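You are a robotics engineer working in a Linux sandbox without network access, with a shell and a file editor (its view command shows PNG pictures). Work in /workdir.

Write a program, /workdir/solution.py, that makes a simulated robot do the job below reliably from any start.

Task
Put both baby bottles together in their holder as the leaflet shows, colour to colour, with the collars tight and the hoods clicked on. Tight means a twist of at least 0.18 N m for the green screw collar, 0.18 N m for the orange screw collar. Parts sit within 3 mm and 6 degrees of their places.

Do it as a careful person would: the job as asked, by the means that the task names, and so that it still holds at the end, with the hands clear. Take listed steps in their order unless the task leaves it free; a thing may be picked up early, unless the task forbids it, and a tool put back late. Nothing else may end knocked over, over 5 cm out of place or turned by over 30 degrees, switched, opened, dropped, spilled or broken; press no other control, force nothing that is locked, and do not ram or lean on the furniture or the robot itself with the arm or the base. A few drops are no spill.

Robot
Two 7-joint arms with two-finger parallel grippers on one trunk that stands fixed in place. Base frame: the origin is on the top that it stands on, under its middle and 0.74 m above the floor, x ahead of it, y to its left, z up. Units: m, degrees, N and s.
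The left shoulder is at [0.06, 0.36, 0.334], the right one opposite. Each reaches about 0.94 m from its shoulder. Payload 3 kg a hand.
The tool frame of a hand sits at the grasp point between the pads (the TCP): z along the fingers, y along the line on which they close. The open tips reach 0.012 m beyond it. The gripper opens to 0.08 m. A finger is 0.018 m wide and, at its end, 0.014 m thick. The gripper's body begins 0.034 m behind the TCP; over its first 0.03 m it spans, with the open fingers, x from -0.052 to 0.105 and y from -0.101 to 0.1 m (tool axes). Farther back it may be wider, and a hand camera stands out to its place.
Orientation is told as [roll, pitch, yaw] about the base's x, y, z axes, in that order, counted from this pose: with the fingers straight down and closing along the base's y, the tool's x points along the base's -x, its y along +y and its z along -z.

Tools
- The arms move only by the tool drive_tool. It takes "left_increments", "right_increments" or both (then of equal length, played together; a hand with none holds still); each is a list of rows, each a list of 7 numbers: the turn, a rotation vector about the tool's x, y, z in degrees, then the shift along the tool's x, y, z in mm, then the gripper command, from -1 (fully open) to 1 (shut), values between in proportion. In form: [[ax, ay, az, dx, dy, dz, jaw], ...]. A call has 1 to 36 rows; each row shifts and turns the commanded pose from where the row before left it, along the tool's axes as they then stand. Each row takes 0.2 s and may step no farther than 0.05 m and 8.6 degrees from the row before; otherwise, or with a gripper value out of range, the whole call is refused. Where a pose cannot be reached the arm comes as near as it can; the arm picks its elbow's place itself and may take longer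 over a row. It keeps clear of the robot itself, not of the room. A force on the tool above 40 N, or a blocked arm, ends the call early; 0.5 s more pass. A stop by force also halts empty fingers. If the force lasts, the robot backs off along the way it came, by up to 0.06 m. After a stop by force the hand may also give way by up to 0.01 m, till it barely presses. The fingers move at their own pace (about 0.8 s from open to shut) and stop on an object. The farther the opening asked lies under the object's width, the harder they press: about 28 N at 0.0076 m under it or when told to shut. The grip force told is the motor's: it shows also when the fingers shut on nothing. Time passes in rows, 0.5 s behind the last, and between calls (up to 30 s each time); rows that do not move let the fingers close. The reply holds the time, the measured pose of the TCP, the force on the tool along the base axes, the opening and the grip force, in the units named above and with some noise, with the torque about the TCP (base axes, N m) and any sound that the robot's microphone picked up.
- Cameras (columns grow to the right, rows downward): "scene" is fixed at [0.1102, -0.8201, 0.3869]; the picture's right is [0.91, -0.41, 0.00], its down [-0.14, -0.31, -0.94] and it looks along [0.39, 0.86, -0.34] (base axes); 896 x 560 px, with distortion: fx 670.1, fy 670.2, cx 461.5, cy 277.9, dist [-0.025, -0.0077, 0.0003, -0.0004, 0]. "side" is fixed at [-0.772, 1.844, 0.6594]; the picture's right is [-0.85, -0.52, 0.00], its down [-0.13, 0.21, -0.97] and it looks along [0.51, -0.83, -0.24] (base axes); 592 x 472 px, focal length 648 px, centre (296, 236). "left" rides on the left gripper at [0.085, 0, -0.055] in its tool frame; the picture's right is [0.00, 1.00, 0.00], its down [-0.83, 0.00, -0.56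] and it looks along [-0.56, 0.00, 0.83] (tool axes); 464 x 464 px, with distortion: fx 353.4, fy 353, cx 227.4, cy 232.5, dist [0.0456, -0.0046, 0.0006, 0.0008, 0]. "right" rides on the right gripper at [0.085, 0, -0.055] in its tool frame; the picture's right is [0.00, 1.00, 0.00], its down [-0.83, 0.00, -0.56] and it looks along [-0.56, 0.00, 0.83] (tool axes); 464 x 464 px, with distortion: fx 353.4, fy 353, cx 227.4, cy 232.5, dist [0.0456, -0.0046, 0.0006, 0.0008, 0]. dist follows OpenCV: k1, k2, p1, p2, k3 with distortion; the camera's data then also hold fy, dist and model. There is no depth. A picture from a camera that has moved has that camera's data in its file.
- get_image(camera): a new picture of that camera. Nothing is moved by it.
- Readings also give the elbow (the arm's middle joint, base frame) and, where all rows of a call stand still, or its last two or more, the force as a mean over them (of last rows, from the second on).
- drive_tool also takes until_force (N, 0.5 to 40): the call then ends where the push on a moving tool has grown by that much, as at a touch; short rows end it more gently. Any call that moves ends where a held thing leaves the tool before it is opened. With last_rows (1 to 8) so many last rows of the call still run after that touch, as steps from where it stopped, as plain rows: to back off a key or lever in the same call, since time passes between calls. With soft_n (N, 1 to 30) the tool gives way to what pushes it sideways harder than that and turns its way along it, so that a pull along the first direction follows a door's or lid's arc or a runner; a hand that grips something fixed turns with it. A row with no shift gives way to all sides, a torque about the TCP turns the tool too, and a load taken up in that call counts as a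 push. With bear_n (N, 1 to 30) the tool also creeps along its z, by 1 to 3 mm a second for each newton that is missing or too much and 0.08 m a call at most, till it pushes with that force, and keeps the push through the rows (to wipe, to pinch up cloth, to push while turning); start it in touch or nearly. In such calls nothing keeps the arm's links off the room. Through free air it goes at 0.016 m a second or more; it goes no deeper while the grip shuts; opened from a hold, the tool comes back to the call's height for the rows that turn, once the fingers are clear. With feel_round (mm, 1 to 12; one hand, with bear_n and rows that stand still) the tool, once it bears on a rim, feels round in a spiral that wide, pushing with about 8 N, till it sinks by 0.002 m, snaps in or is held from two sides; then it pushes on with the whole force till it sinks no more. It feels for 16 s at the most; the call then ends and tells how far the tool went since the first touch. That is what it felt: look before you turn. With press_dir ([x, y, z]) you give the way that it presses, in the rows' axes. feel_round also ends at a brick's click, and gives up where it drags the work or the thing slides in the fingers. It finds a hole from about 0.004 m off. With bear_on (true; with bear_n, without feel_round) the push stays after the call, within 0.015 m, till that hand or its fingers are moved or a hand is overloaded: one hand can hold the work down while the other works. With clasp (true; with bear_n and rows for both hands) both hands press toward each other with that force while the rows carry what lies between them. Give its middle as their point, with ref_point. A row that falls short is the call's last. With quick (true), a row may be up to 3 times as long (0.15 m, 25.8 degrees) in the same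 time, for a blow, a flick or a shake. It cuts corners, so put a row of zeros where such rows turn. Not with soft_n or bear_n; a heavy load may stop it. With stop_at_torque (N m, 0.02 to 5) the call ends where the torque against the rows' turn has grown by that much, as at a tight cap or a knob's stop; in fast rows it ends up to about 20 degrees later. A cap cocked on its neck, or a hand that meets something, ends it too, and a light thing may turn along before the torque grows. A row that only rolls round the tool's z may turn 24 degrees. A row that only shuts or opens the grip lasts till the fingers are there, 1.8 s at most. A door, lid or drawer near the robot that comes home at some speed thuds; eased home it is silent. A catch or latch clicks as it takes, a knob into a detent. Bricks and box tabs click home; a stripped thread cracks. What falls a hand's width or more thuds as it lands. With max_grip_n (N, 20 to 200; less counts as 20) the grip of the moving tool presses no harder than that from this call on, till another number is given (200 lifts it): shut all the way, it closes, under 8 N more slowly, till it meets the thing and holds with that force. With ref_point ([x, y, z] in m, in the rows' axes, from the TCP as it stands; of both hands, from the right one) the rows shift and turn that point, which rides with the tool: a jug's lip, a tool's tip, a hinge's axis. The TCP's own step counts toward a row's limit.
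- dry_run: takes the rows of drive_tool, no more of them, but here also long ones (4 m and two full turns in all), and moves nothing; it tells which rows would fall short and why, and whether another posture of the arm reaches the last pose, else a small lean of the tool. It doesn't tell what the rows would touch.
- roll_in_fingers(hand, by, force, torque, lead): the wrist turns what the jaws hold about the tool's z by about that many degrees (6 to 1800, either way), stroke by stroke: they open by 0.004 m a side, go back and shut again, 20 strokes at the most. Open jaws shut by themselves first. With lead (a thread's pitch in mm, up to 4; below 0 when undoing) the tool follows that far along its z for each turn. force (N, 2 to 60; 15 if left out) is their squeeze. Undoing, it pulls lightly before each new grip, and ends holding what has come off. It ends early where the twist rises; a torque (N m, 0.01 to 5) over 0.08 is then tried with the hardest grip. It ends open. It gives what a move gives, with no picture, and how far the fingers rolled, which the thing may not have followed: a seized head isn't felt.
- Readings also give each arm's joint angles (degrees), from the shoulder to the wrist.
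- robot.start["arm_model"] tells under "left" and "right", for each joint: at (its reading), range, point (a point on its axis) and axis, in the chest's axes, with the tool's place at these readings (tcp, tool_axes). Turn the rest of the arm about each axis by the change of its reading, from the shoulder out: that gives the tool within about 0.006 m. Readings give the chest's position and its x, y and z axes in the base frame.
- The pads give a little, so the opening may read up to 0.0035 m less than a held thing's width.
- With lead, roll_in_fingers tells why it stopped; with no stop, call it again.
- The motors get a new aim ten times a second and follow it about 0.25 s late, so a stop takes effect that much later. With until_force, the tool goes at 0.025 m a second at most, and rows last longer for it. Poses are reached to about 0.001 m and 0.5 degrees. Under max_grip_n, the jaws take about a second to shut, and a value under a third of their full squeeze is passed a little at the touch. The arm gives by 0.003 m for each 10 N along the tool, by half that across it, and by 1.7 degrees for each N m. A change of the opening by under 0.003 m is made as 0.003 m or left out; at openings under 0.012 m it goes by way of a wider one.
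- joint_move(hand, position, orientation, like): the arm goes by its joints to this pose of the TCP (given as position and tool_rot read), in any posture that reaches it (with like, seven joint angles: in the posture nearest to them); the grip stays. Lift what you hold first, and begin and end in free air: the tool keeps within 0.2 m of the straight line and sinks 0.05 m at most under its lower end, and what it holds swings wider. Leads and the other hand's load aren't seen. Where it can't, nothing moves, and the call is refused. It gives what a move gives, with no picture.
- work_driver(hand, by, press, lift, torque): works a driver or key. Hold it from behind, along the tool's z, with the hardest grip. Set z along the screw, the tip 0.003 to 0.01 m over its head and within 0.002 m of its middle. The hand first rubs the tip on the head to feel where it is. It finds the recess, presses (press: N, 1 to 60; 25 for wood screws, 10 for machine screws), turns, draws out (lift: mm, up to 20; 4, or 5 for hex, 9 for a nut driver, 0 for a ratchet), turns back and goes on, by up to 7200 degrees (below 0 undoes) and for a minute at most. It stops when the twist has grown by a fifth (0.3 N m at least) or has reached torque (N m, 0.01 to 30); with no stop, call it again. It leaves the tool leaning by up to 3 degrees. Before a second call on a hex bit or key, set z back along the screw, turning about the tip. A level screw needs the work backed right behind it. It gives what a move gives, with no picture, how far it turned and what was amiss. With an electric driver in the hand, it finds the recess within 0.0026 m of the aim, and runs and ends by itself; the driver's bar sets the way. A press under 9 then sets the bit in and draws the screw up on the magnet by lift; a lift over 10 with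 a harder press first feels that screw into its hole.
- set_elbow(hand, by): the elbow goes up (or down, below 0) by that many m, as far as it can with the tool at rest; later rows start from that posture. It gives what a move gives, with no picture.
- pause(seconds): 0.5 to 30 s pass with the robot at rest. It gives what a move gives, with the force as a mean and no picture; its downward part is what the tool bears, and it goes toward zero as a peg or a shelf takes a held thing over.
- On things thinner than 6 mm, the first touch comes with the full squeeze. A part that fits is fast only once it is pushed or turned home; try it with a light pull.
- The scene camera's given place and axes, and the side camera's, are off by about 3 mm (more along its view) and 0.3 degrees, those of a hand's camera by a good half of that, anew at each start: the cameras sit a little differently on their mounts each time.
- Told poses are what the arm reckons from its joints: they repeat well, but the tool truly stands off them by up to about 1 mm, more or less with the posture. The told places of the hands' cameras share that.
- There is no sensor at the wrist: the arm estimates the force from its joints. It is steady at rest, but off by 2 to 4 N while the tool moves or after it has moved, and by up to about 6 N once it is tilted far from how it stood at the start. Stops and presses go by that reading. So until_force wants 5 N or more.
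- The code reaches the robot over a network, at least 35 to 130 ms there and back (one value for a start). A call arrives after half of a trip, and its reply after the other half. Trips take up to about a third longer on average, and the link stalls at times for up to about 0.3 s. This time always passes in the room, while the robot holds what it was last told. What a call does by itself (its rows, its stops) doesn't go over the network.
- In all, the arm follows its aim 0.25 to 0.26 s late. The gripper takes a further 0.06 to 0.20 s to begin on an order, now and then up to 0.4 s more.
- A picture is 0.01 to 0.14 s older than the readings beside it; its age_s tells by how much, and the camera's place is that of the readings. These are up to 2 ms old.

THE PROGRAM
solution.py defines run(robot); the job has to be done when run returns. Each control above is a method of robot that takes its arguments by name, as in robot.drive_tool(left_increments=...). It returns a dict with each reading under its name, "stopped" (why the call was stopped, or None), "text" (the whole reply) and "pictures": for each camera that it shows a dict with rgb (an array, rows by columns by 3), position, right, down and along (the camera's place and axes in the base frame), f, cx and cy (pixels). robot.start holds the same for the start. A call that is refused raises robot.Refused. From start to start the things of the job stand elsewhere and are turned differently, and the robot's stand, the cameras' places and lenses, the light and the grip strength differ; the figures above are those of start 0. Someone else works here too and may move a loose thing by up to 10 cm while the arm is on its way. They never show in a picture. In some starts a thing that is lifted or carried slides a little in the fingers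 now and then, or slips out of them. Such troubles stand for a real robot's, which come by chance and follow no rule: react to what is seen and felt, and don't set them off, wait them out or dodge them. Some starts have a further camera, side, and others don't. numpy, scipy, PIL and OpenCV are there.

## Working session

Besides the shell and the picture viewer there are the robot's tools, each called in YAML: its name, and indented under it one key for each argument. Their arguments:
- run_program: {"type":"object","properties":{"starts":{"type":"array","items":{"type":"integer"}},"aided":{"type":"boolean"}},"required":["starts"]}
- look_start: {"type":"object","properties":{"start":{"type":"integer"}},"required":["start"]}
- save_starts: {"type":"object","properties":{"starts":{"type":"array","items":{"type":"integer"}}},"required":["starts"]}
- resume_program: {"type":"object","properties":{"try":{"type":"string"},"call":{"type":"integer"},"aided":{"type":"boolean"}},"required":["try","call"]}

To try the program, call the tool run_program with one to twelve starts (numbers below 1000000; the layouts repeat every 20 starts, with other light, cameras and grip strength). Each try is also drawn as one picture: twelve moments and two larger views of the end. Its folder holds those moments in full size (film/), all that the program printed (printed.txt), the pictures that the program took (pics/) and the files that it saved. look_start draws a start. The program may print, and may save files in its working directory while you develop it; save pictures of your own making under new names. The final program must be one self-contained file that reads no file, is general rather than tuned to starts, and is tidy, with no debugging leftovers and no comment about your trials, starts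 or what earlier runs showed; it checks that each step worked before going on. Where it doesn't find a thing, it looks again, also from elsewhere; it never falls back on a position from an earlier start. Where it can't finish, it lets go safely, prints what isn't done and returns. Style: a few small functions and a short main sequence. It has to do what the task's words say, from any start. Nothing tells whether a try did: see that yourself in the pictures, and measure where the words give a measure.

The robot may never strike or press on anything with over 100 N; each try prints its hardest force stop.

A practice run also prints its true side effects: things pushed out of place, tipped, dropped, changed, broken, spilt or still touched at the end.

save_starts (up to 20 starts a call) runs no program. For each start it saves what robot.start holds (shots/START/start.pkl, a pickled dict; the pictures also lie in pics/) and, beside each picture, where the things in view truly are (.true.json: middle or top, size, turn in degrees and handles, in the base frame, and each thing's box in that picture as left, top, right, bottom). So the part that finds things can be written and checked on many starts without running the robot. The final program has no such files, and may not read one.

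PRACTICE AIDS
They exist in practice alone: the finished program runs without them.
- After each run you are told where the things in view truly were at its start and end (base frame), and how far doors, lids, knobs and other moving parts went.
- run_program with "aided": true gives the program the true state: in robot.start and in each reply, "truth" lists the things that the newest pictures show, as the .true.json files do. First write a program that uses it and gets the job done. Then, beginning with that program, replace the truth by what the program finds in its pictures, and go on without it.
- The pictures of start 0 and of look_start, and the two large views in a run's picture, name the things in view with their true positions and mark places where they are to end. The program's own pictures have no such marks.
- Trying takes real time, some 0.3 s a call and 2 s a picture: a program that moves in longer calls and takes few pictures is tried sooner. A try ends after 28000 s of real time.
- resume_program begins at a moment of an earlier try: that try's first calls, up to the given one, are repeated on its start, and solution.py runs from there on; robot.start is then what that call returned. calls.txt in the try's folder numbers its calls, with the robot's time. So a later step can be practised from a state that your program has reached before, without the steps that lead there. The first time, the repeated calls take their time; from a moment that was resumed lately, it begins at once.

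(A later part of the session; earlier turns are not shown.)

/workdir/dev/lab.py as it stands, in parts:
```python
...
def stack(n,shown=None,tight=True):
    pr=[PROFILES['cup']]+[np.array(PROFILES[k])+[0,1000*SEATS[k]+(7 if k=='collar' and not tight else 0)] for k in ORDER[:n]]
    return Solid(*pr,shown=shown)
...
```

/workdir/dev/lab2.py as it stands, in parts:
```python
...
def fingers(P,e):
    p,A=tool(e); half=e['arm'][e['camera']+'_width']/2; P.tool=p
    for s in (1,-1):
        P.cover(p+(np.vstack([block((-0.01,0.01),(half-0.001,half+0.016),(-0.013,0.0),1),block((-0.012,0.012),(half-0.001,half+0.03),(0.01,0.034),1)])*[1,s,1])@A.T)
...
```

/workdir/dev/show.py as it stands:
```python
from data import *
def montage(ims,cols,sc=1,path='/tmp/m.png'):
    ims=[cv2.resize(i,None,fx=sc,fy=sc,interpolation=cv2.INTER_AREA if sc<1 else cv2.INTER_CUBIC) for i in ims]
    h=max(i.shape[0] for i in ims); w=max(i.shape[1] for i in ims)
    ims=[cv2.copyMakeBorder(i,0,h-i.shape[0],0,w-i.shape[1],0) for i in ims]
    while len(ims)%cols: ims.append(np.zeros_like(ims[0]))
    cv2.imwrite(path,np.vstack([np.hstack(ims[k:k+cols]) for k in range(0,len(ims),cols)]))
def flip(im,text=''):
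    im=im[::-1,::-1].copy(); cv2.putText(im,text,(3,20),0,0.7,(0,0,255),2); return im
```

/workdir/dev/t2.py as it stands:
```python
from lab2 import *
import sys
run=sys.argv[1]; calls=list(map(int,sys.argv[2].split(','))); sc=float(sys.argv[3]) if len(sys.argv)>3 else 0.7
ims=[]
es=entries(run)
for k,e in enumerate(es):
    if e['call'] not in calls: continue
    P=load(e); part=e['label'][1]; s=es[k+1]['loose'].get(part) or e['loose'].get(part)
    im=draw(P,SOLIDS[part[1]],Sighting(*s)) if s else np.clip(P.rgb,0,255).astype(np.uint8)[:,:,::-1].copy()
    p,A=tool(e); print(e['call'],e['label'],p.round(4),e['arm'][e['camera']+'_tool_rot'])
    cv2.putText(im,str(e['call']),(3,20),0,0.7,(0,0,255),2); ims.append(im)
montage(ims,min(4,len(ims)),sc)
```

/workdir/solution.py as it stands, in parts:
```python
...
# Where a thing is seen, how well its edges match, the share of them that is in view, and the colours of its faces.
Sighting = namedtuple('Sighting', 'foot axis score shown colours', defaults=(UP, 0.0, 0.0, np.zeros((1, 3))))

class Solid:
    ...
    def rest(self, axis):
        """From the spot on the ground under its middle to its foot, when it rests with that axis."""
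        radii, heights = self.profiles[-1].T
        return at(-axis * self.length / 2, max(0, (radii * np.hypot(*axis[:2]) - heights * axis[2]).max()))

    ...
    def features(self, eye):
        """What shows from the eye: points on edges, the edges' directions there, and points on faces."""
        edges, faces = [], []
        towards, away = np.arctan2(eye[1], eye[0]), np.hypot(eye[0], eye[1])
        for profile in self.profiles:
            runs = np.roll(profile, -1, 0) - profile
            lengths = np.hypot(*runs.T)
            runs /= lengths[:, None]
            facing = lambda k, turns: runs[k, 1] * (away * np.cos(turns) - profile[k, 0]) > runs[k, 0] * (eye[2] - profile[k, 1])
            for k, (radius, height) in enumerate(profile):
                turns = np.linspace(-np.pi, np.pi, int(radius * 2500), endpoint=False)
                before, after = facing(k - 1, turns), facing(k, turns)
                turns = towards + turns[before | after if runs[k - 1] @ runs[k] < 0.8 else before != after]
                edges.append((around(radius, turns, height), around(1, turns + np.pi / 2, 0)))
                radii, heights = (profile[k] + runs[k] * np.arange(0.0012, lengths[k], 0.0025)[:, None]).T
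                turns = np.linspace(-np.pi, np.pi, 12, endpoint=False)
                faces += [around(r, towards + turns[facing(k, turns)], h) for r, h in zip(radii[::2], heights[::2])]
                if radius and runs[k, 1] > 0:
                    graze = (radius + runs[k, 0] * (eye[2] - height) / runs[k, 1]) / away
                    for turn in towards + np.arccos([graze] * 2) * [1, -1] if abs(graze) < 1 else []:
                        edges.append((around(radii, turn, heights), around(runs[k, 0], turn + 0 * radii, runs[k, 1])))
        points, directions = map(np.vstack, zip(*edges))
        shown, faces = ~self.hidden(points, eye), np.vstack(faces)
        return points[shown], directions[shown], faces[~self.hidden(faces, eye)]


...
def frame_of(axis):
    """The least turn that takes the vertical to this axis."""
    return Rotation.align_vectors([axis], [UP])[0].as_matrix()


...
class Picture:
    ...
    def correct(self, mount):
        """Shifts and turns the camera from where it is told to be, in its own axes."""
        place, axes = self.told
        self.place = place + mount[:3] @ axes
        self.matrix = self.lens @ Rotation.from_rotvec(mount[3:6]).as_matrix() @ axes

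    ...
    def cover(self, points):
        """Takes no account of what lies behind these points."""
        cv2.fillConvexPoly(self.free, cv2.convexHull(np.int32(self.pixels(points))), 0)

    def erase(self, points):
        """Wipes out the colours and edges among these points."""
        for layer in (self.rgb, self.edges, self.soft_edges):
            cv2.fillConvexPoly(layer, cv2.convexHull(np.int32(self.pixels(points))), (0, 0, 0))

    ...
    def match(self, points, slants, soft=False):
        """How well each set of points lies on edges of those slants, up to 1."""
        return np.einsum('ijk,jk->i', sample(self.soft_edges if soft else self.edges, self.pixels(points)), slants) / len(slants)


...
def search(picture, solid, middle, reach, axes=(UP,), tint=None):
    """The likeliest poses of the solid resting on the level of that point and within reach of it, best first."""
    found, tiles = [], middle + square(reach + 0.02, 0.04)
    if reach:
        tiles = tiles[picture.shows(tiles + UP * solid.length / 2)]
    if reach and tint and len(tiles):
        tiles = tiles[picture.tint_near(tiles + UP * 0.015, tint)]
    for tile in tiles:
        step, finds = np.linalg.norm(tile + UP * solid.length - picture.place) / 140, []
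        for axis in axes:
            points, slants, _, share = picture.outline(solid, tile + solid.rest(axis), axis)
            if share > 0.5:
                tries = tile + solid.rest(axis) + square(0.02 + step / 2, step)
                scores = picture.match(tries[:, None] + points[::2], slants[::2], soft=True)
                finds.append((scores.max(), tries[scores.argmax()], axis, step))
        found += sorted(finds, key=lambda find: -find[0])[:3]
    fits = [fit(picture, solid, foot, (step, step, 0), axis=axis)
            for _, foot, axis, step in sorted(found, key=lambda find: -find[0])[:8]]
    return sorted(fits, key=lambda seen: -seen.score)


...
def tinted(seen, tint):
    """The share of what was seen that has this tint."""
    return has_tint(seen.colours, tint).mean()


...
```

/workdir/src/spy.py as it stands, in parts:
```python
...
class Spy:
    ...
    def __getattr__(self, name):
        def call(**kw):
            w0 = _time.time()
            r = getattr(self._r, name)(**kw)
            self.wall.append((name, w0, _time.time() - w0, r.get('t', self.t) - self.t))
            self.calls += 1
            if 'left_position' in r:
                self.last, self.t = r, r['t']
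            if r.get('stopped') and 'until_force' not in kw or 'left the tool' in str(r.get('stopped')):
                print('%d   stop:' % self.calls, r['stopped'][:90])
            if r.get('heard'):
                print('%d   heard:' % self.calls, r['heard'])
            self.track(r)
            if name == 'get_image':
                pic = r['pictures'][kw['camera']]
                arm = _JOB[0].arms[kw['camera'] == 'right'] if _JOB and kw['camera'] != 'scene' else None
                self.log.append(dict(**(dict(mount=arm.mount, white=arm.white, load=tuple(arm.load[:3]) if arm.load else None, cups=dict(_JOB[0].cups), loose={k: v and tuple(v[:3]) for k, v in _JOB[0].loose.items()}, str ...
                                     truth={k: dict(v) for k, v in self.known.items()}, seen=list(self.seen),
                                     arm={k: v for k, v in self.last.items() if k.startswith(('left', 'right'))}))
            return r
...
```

```bash
cd /workdir && rm -rf src_v3 && cp -r src src_v3 && cat > src/a_body.py <<'E'
"""Puts two vented baby bottles together in their holder, in the leaflet's order.

The hands' cameras find each part by matching its shape to the edges in their pictures. Every step is checked by
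sight, feel or sound, and is tried again if it went wrong. Lengths are in m, profiles in mm, angles in degrees.
"""
from collections import namedtuple
from contextlib import suppress
from itertools import product

import cv2
import numpy as np
from scipy.optimize import least_squares
from scipy.spatial.transform import Rotation

UP = np.array([0.0, 0.0, 1.0])
ALL_ROUND = np.arange(24) * np.pi / 12

# The gripper, in the tool's axes.
CAMERA_AT = np.array([0.085, 0.0, -0.055])
CAMERA_ALONG = np.array([-0.56, 0.0, 0.83])
FULL_OPENING, FINGERTIP, PALM = 0.08, 0.012, 0.0325
SOFT_GRIP, TURNING_GRIP, FULL_GRIP = 20, 28, 200
STILL = [0, 0, 0, 0, 0, 0]

# A pose of the tool: its place, its turn about the vertical, and how far its back leans ahead.
Pose = namedtuple('Pose', 'place yaw lean')


class Trouble(Exception):
    """A step that could not be done."""


class Setback(Trouble):
    """A step that went wrong and may be tried again."""


# ---------------------------------------------------------------- geometry

def axes_of(yaw, lean):
    return Rotation.from_euler('yz', [lean, yaw], degrees=True).as_matrix() @ np.diag([-1.0, 1.0, -1.0])


def at(xy, z):
    return np.array([xy[0], xy[1], z])


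def shifted(pose, by):
    return pose._replace(place=pose.place + by)


def raised(pose, z):
    return pose._replace(place=at(pose.place, z))


def between(first, second, share):
    return Pose(*(a + share * (b - a) for a, b in zip(first, second)))


def heading(degrees):
    return np.array([np.cos(np.radians(degrees)), np.sin(np.radians(degrees)), 0.0])


def tilted(degrees, towards):
    return heading(towards) * np.sin(np.radians(degrees)) + UP * np.cos(np.radians(degrees))


def unit(vector):
    return vector / np.linalg.norm(vector)


def angle(a, b):
    return float(np.degrees(np.arccos(np.clip(a @ b, -1, 1))))


def bearing(vector):
    return float(np.degrees(np.arctan2(vector[1], vector[0])))


def wrapped(degrees):
    return (degrees + 180) % 360 - 180


def apart(a, b):
    """The level distance between two points."""
    return float(np.hypot(a[0] - b[0], a[1] - b[1]))


def around(radius, radians, height):
    return np.stack(np.broadcast_arrays(radius * np.cos(radians), radius * np.sin(radians), height), -1)


def square(reach, step):
    """A level grid of points about the origin."""
    ticks = np.arange(-int(reach / step), int(reach / step) + 1) * step
    return np.stack(np.meshgrid(ticks, ticks, [0.0]), -1).reshape(-1, 3)


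def block(xs, ys, backs, spacing=0.012):
    """Points in a box in the tool's axes; backs are distances behind the grasp point."""
    grid = [np.linspace(a, b, int(abs(b - a) / spacing) + 2) for a, b in (xs, ys, backs)]
    return np.stack(np.meshgrid(*grid), -1).reshape(-1, 3) * [1, 1, -1]


def drum(radius, backs):
    """Points on a cylinder round the tool's z."""
    return np.vstack([around(radius, ALL_ROUND, -back) for back in np.arange(*backs, 0.02)])


# ---------------------------------------------------------------- the arms

class Arm:
    """One arm with its gripper and camera."""

    def __init__(self, robot, name):
        self.robot, self.name, self.reply = robot, name, robot.start
        self.side = 1 if name == 'left' else -1
        self.shoulder = np.array(robot.start['chest position']) + robot.start['arm_model'][name]['point'][0]
        self.yaw, self.jaw, self.heard, self.parked_joints = 0.0, -1.0, '', None
        self.load, self.last_held_at = None, None
        self.mount, self.white = np.zeros(6), np.ones(3)
        shot = robot.start['pictures'][name]
        self.from_camera = np.array([shot['right'], shot['down'], shot['along']]) @ (self.place - shot['position'])

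    def read(self, what):
        return np.array(self.reply[f'{self.name}_{what}'])

    @property
    def place(self):
        return self.read('position')

    @property
    def axes(self):
        return Rotation.from_euler('xyz', self.read('tool_rot'), degrees=True).as_matrix() @ axes_of(0, 0)

    @property
    def pose(self):
        _, across, along = self.axes.T
        yaw = self.yaw + wrapped(bearing(across) - 90 - self.yaw)
        return Pose(self.place, yaw, bearing([-along[2], -along @ heading(yaw)]))

    def natural_yaw(self, xy):
        return bearing(at(xy, 0) - self.shoulder)

    def yaws(self, xy):
        """The yaws that the wrist may take over that spot."""
        return self.natural_yaw(xy) + np.arange(-140, 141, 10)

    def rows(self, way, step, turn):
        """The way through these poses as rows that shift and turn by no more than that."""
        rows, last, place, axes = [], self.pose, self.place, self.axes
        for goal in way:
            swing = np.hypot(goal.yaw - last.yaw, goal.lean - last.lean)
            count = int(max(np.linalg.norm(goal.place - last.place) / step, swing / turn)) + 1
            for share in np.arange(1, count + 1) / count:
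                there = between(last, goal, share)
                turned = axes_of(there.yaw, there.lean)
                spin = Rotation.from_matrix(axes.T @ turned).as_rotvec(degrees=True)
                rows.append([*map(float, spin), *map(float, axes.T @ (there.place - place) * 1000), self.jaw])
                place, axes = there.place, turned
            last = goal
        return rows

    def drive(self, rows, **options):
        """Plays the rows; false if they ended at a touch that was asked for."""
        for first in range(0, len(rows), 20):
            self.reply = self.robot.drive_tool(**{f'{self.name}_increments': rows[first:first + 20]}, **options)
            self.yaw, self.heard = self.pose.yaw, self.heard + str(self.reply.get('heard') or '')
            stop = self.reply['stopped']
            if self.load:
                self.last_held_at = self.place
                if self.read('grip_force') < 3 or self.read('width') < 0.005 or 'left the tool' in str(stop):
                    self.load = None
                    raise Setback('the part slipped out')
            if stop and 'until_force' not in options:
                raise Setback(stop)
            if stop:
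                return False
        return True

    def move(self, *way, step=0.048, **options):
        rest = [] if options else [STILL + [self.jaw]]
        return self.drive(self.rows(way, step, 8.2) + rest, **options)

    def settle(self, pose):
        """Goes to the pose as exactly as the arm can."""
        for _ in range(3):
            self.move(pose, step=0.015)
            if np.linalg.norm(self.place - pose.place) < 0.0005:
                break
        if np.linalg.norm(self.place - pose.place) > 0.002:
            raise Setback('the arm fell short')

    def reaches(self, *way):
        for step, turn in ((0.05, 10), (0.1, 20), (0.2, 45)):
            rows = self.rows(way, step, turn)
            if len(rows) <= 36:
                break
        return 'every row is in reach' in self.robot.dry_run(**{f'{self.name}_increments': rows})['text']

    def set_jaws(self, width):
        """The opening that the jaws take up during the next move."""
        self.jaw = float(np.clip(1 - 2 * width / FULL_OPENING, -1, 1))

    def grip(self, width, **options):
        """Drives the jaws towards that opening and gives the one that they came to."""
        self.set_jaws(width)
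        self.drive([STILL + [self.jaw]], **options)
        return float(self.read('width'))

    def look(self):
        """A picture of the hand's camera with the fingers masked, and the tool's place as it was taken."""
        picture = Picture(self.robot.get_image(camera=self.name)['pictures'][self.name], self.mount, self.white)
        picture.tool = picture.told_place + self.from_camera @ picture.told_axes
        half = self.read('width') / 2
        finger = np.vstack([block((-0.01, 0.01), (half - 0.001, half + 0.016), (-0.013, 0), 1),
                            block((-0.012, 0.012), (half - 0.001, half + 0.03), (0.01, 0.034), 1)])
        for side in (1, -1):
            picture.cover(picture.tool + finger * [1, side, 1] @ self.axes.T)
        return picture

    def park(self):
        """Up and out to the arm's own side, always in much the same posture."""
        goal, first = Pose(np.array([0.36, self.side * 0.48, 0.3]), 0.0, 20.0), self.parked_joints is None
        if np.linalg.norm(self.place - goal.place) > 0.02:
            self.move(raised(self.pose, max(self.place[2], 0.31 if first else 0.23)), goal)
        if first:
            self.parked_joints = self.read('joint angles')
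        if np.abs(self.read('joint angles') - self.parked_joints).max() > 35:
            with suppress(self.robot.Refused):
                self.reply = self.robot.joint_move(hand=self.name, position=goal.place.tolist(),
                                                   orientation=[0, goal.lean, 0], like=self.parked_joints.tolist())


# ---------------------------------------------------------------- keeping the hand clear
# Obstacles are upright posts, each given as x, y, radius and top.

HAND_BODY = np.vstack([
    block((-0.021, 0.021), (-0.102, 0.102), (0.034, 0.1)),
    block((-0.052, -0.03), (-0.03, 0.03), (0.046, 0.08)),
    block((0.078, 0.11), (-0.014, 0.014), (0.052, 0.082)),
    block((0.03, 0.08), (-0.008, 0.008), (0.07, 0.095)),
    drum(0.05, (0.1, 0.125)),
    drum(0.09, (0.125, 0.29))])


def finger_reach(degrees):
    """How far the fingertips reach beyond the grasp point in a direction at that angle to the fingers."""
    return FINGERTIP * abs(np.cos(np.radians(degrees))) + 0.009 * abs(np.sin(np.radians(degrees)))


def body_height(lean):
    """The height of the lowest point of the hand, without its fingers, over the grasp point."""
    return float((HAND_BODY @ axes_of(0, lean)[2]).min())


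def posts_of(profile, foot, axis=UP):
    """Posts that together hold a part with that profile."""
    outline = np.vstack([np.linspace(a, b, int(abs(b[1] - a[1]) / 20) + 1, endpoint=False)
                         for a, b in zip(profile, np.roll(profile, -1, 0))]) / 1000
    return [(*(foot + axis * height)[:2], radius, foot[2] + axis[2] * height + np.hypot(*axis[:2]) * radius)
            for radius, height in outline if radius]


def gap_between(points, posts):
    posts = posts[np.hypot(*(posts[:, :2] - points[0, :2]).T) < 0.42]
    beside = np.hypot(points[:, :1] - posts[:, 0], points[:, 1:2] - posts[:, 1]) - posts[:, 2]
    return float(np.maximum(beside, points[:, 2:] - posts[:, 3]).min(initial=1.0))


def room_at(spot, posts):
    return gap_between(at(spot, -1)[None], posts)


def clearance(pose, jaws, posts):
    """The least gap between posts and the hand, with its jaws anywhere between these widths."""
    inner, outer = min(jaws) / 2, max(jaws) / 2
    finger = np.vstack([block((-0.009, 0.009), (inner, outer + 0.015), (-0.012, 0.004), 0.005),
                        block((-0.011, 0.011), (inner, outer + 0.021), (0.004, 0.018), 0.007),
                        block((-0.011, 0.011), (inner, outer + 0.028), (0.018, 0.034), 0.008)])
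    hand = np.vstack([finger, finger * [1, -1, 1], HAND_BODY])
    return gap_between(pose.place + hand @ axes_of(pose.yaw, pose.lean).T, posts)


def wrist_clearance(pose, shoulder, posts):
    """The least gap of wrist and forearm to posts and to low clutter, with more margin the more the hand leans."""
    back, elbow = tilted(pose.lean, pose.yaw), shoulder + UP * 0.25
    wrist = pose.place + back * 0.207
    wrist += unit(np.cross(back, np.cross(elbow - wrist, back))) * 0.088
    points = wrist + np.outer([0, 0.06, 0.12], unit(elbow - wrist))
    return min(gap_between(points, posts), wrist[2] - 0.04) - 0.06 - 0.0005 * abs(pose.lean)
E
cat > src/b_sight.py <<'E'


# ---------------------------------------------------------------- shapes in pictures

FAINT_EDGE = 0.012
SCATTER = np.vstack([np.zeros(5), np.random.default_rng(0).normal(size=(400, 5))])

# From and to which hue, and from and to which depth of colour.
TINTS = {'green': (70, 175, 0.12, 1), 'orange': (8, 65, 0.18, 1), 'blue': (185, 230, 0.28, 1),
         'white': (0, 360, 0, 0.25), 'amber': (25, 75, 0.12, 1)}

# Where a thing is seen, how well its edges match, the share of them that is in view, and the colours of its faces.
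Sighting = namedtuple('Sighting', 'foot axis score shown colours', defaults=(UP, 0.0, 0.0, np.zeros((1, 3))))


class Solid:
    """Things turned about one axis; a profile is a closed run of radius and height. Only the last few may be shown."""

    def __init__(self, *profiles, shown=0):
        profiles = [np.array(profile, float) for profile in profiles]
        section = np.zeros((1200, 200), np.uint8)
        for profile in profiles:
            cv2.fillPoly(section, [np.int32(profile * 4 + [0, 400])], 1)
        self.section = cv2.erode(section, np.ones((5, 5))).astype(bool)
        self.profiles = [profile / 1000 for profile in profiles[-shown:]]
        self.length = self.profiles[-1][:, 1].max()

    def rest(self, axis):
        """From the spot on the ground under its middle to its foot, when it rests with that axis."""
        radii, heights = self.profiles[-1].T
        return at(-axis * self.length / 2, max(0, (radii * np.hypot(*axis[:2]) - heights * axis[2]).max()))

    def hidden(self, points, eye):
        rays = eye - points
        rays /= np.linalg.norm(rays, axis=1, keepdims=True)
        along = points[:, None] + rays[:, None] * np.geomspace(0.001, 0.14, 90)[:, None]
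        across = np.minimum(np.hypot(along[..., 0], along[..., 1]) * 4000, 199).astype(int)
        return self.section[np.clip(along[..., 2] * 4000 + 400, 0, 1199).astype(int), across].any(axis=1)

    def features(self, eye):
        """What shows from the eye: points on edges, the edges' directions there, and points on faces."""
        features = (feature for profile in self.profiles for feature in features_of(profile, eye))
        points, directions, faces = map(np.vstack, zip(*features))
        shown = ~self.hidden(points, eye)
        return points[shown], directions[shown], faces[~self.hidden(faces, eye)]


def features_of(profile, eye):
    """For each stretch of the profile, its rim and then its sides: edge points, their directions, and face points."""
    towards, away, none = np.arctan2(eye[1], eye[0]), np.hypot(eye[0], eye[1]), np.zeros((0, 3))
    runs = np.roll(profile, -1, 0) - profile
    lengths = np.hypot(*runs.T)
    runs /= lengths[:, None]

    def facing(k, turns):
        return runs[k, 1] * (away * np.cos(turns) - profile[k, 0]) > runs[k, 0] * (eye[2] - profile[k, 1])

    for k, (radius, height) in enumerate(profile):
        turns = np.linspace(-np.pi, np.pi, int(radius * 2500), endpoint=False)
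        before, after, sharp = facing(k - 1, turns), facing(k, turns), runs[k - 1] @ runs[k] < 0.8
        rim = towards + turns[before | after if sharp else before != after]
        radii, heights = (profile[k] + runs[k] * np.arange(0.0012, lengths[k], 0.0025)[:, None]).T
        turns = np.linspace(-np.pi, np.pi, 12, endpoint=False)
        face = around(radii[::2, None], towards + turns[facing(k, turns)], heights[::2, None])
        yield around(radius, rim, height), around(1, rim + np.pi / 2, 0), face.reshape(-1, 3)
        graze = (radius + runs[k, 0] * (eye[2] - height) / runs[k, 1]) / away if radius and runs[k, 1] > 0 else 1
        if abs(graze) < 1:
            for turn in (towards + np.arccos(graze), towards - np.arccos(graze)):
                yield around(radii, turn, heights), around(runs[k, 0], np.full_like(radii, turn), runs[k, 1]), none


def frame_of(axis):
    """The least turn that takes the vertical to this axis."""
    return Rotation.align_vectors([axis], [UP])[0].as_matrix()


def sample(image, pixels):
    return cv2.remap(image, np.atleast_3d(pixels).astype(np.float32), None, cv2.INTER_LINEAR)


def hue_and_depth(colours):
    return cv2.cvtColor(np.float32(colours).reshape(-1, 1, 3), cv2.COLOR_RGB2HSV)[:, 0, :2].T


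def has_tint(colours, tint):
    (hue, depth), (low, high, least, most) = hue_and_depth(colours), TINTS[tint]
    return (low <= hue) & (hue <= high) & (least <= depth) & (depth <= most) & colours.reshape(-1, 3).any(axis=1)


def tinted(seen, tint):
    """The share of what was seen that has this tint."""
    return has_tint(seen.colours, tint).mean()


def edges_in(rgb):
    """For each pixel a vector at twice its edge's angle, up to 1 long however bright or dim the picture is."""
    tones = rgb @ np.float32([[0.5, 0.5, 0.5], [1.2, -1.2, 0], [0.6, 0.6, -1.2]]).T
    slopes = cv2.Scharr(tones, -1, 1, 0) / 32 + 1j * cv2.Scharr(tones, -1, 0, 1) / 32
    strength = cv2.dilate((np.abs(slopes) ** 2).sum(axis=2), np.ones((5, 5)))
    faint = np.maximum(2 * np.median(strength), (FAINT_EDGE * (rgb.mean(axis=2) + 30)) ** 2)
    edges = (slopes ** 2).sum(axis=2) / (strength + faint)
    return np.dstack([edges.real, edges.imag]).astype(np.float32)


class Picture:
    """A camera's picture without distortion or colour cast, with its edges."""

    def __init__(self, shot, mount, white):
        self.lens = np.array([[shot['f'], 0, shot['cx']], [0, shot.get('fy', shot['f']), shot['cy']], [0, 0, 1]])
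        self.told_place = np.array(shot['position'])
        self.told_axes = np.array([shot['right'], shot['down'], shot['along']])
        self.correct(mount)
        size, distortion = shot['rgb'].shape[1::-1], np.array(shot.get('dist', np.zeros(5)))
        maps = cv2.initUndistortRectifyMap(self.lens, distortion, None, self.lens, size, cv2.CV_32FC1)
        rgb = cv2.remap(shot['rgb'], *maps, cv2.INTER_CUBIC, borderMode=cv2.BORDER_REPLICATE).astype(np.float32)
        self.rgb = cv2.GaussianBlur(rgb, (0, 0), 1.0) / np.float32(white)
        self.free = np.ones(size[::-1], np.float32)
        self.edges = edges_in(self.rgb)
        self.soft_edges = cv2.GaussianBlur(self.edges, (0, 0), 1.5)

    def correct(self, mount):
        """Shifts and turns the camera from where it is told to be, in its own axes."""
        self.place = self.told_place + mount[:3] @ self.told_axes
        self.matrix = self.lens @ Rotation.from_rotvec(mount[3:]).as_matrix() @ self.told_axes

    def pixels(self, points):
        seen = (points - self.place) @ self.matrix.T
        return seen[..., :2] / np.maximum(seen[..., 2:], 0.01)

    def colours(self, points):
        return sample(self.rgb, self.pixels(points)[None])[0]

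    def cover(self, points):
        """Takes no account of what lies behind these points."""
        cv2.fillConvexPoly(self.free, cv2.convexHull(np.int32(self.pixels(points))), 0)

    def erase(self, points):
        """Wipes out the colours and edges among these points."""
        for layer in (self.rgb, self.edges, self.soft_edges):
            cv2.fillConvexPoly(layer, cv2.convexHull(np.int32(self.pixels(points))), (0, 0, 0))

    def tint_near(self, points, tint):
        mask = np.float32(has_tint(self.rgb, tint)).reshape(self.free.shape)
        size = int(20 / np.linalg.norm(points.mean(axis=0) - self.place))
        return sample(cv2.blur(mask, (size, size)), self.pixels(points)[None])[0] > 0.03

    def shows(self, points):
        return sample(self.free, self.pixels(points)[None])[0] > 0.99 if len(points) else np.zeros(0, bool)

    def outline(self, solid, foot, axis):
        """The solid's edge points in view, about its foot; their slants; its face points; the share of edge in view."""
        frame = frame_of(axis)
        points, directions, faces = (part @ frame.T for part in solid.features((self.place - foot) @ frame))
        free = self.shows(foot + points)
        points, directions = points[free], directions[free]
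        run = (self.pixels(foot + points + directions * 1e-4) - self.pixels(foot + points)) @ [1, 1j]
        slant, share = -(run / np.abs(run)) ** 2, free.sum() / max(len(free), 1)
        return points, np.stack([slant.real, slant.imag], -1), faces[self.shows(foot + faces)], share

    def match(self, points, slants, soft=False):
        """How well each set of points lies on edges of those slants, up to 1."""
        edges = sample(self.soft_edges if soft else self.edges, self.pixels(points))
        return np.einsum('ijk,jk->i', edges, slants) / len(slants)


def fit(picture, solid, foot, spread, tilt=0.0, axis=UP, pull=0.0):
    """The pose near the given one in which the solid's edges lie best on the picture's; pull holds it nearer."""
    spread, half = np.array([*spread, *np.radians([tilt, tilt])]), solid.length / 2
    middle, tips, best = foot + axis * half, frame_of(axis)[:, :2].T, np.zeros(5)
    seen = Sighting(foot, axis)
    for stage, scales in enumerate(([1, 1, 0.5], [0.4, 0.25, 0.15], [0.1, 0.05])):
        points, slants, faces, share = picture.outline(solid, seen.foot, seen.axis)
        if share < 0.3:
            return Sighting(foot, axis)
        start = best
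        for scale in scales:
            tries = best + SCATTER * spread * scale
            moved = seen.foot + (tries - start)[:, None, :3] + points
            if tilt:
                moved = moved + np.cross(((tries - start)[:, 3:] @ tips)[:, None], points - seen.axis * half)
            scores = picture.match(moved, slants, soft=stage == 0)
            k = np.argmax(scores - pull * ((tries / (spread + 1e-9)) ** 2).sum(axis=1))
            best = tries[k]
        turned = Rotation.from_rotvec(best[3:] @ tips).apply(axis)
        seen = Sighting(middle + best[:3] - turned * half, turned, float(scores[k]), share)
    return seen._replace(colours=picture.colours(seen.foot + faces)) if len(faces) else seen


def search(picture, solid, middle, reach, axes=(UP,), tint=None):
    """The likeliest poses of the solid resting on the level of that point and within reach of it, best first."""
    found, tiles = [], middle + square(reach + 0.02, 0.04)
    if reach:
        tiles = tiles[picture.shows(tiles + UP * solid.length / 2)]
    if reach and tint and len(tiles):
        tiles = tiles[picture.tint_near(tiles + UP * 0.015, tint)]
    for tile in tiles:
        step, finds = np.linalg.norm(tile + UP * solid.length - picture.place) / 140, []
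        for axis in axes:
            points, slants, _, share = picture.outline(solid, tile + solid.rest(axis), axis)
            if share > 0.5:
                tries = tile + solid.rest(axis) + square(0.02 + step / 2, step)
                scores = picture.match(tries[:, None] + points[::2], slants[::2], soft=True)
                finds.append((scores.max(), tries[scores.argmax()], axis, step))
        found += sorted(finds, key=lambda find: -find[0])[:3]
    fits = [fit(picture, solid, foot, (step, step, 0), axis=axis)
            for _, foot, axis, step in sorted(found, key=lambda find: -find[0])[:8]]
    return sorted(fits, key=lambda seen: -seen.score)


def calibrate(pictures, solid, feet):
    """The camera's shift and turn on its mount that make its views of standing things agree.

    Also gives the feet of these things, and the number of views that do agree.
    """
    mount, top = np.zeros(6), UP * solid.length

    def view(picture, foot):
        return np.append(picture.pixels(foot + top) / 0.6, np.linalg.norm(foot + top - picture.place) / 0.001)

    def misfit(guess):
        for picture in pictures:
            picture.correct(guess[:6])
        errors = [view(picture, at(guess[6 + 2 * k:], 0)) - seen for picture, k, seen in views]
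        return np.concatenate(errors + [guess[:6] / [0.0015, 0.0015, 0.003, 0.0025, 0.0025, 0.0025]])

    for spread in (0.004, 0.001):
        fits = [(picture, k, fit(picture, solid, foot, [spread] * 3))
                for picture in pictures for k, foot in enumerate(feet)]
        views = [(picture, k, view(picture, seen.foot)) for picture, k, seen in fits if seen.score > 0.4]
        guess = np.concatenate([mount] + [foot[:2] for foot in feet])
        best = least_squares(misfit, guess, x_scale=0.001, loss='soft_l1').x
        mount, feet = best[:6], [at(xy, 0) for xy in best[6:].reshape(-1, 2)]
    return mount, feet, np.sum(np.abs(misfit(best)[:-6]).reshape(-1, 3).max(axis=1) < 3)
E
awk 'length>120{print FILENAME": "FNR": "length}' src/a_body.py src/b_sight.py; grep -n "spots(" src/*.py dev/lab2.py dev/t2.py | head
```

```text
(no output)
```

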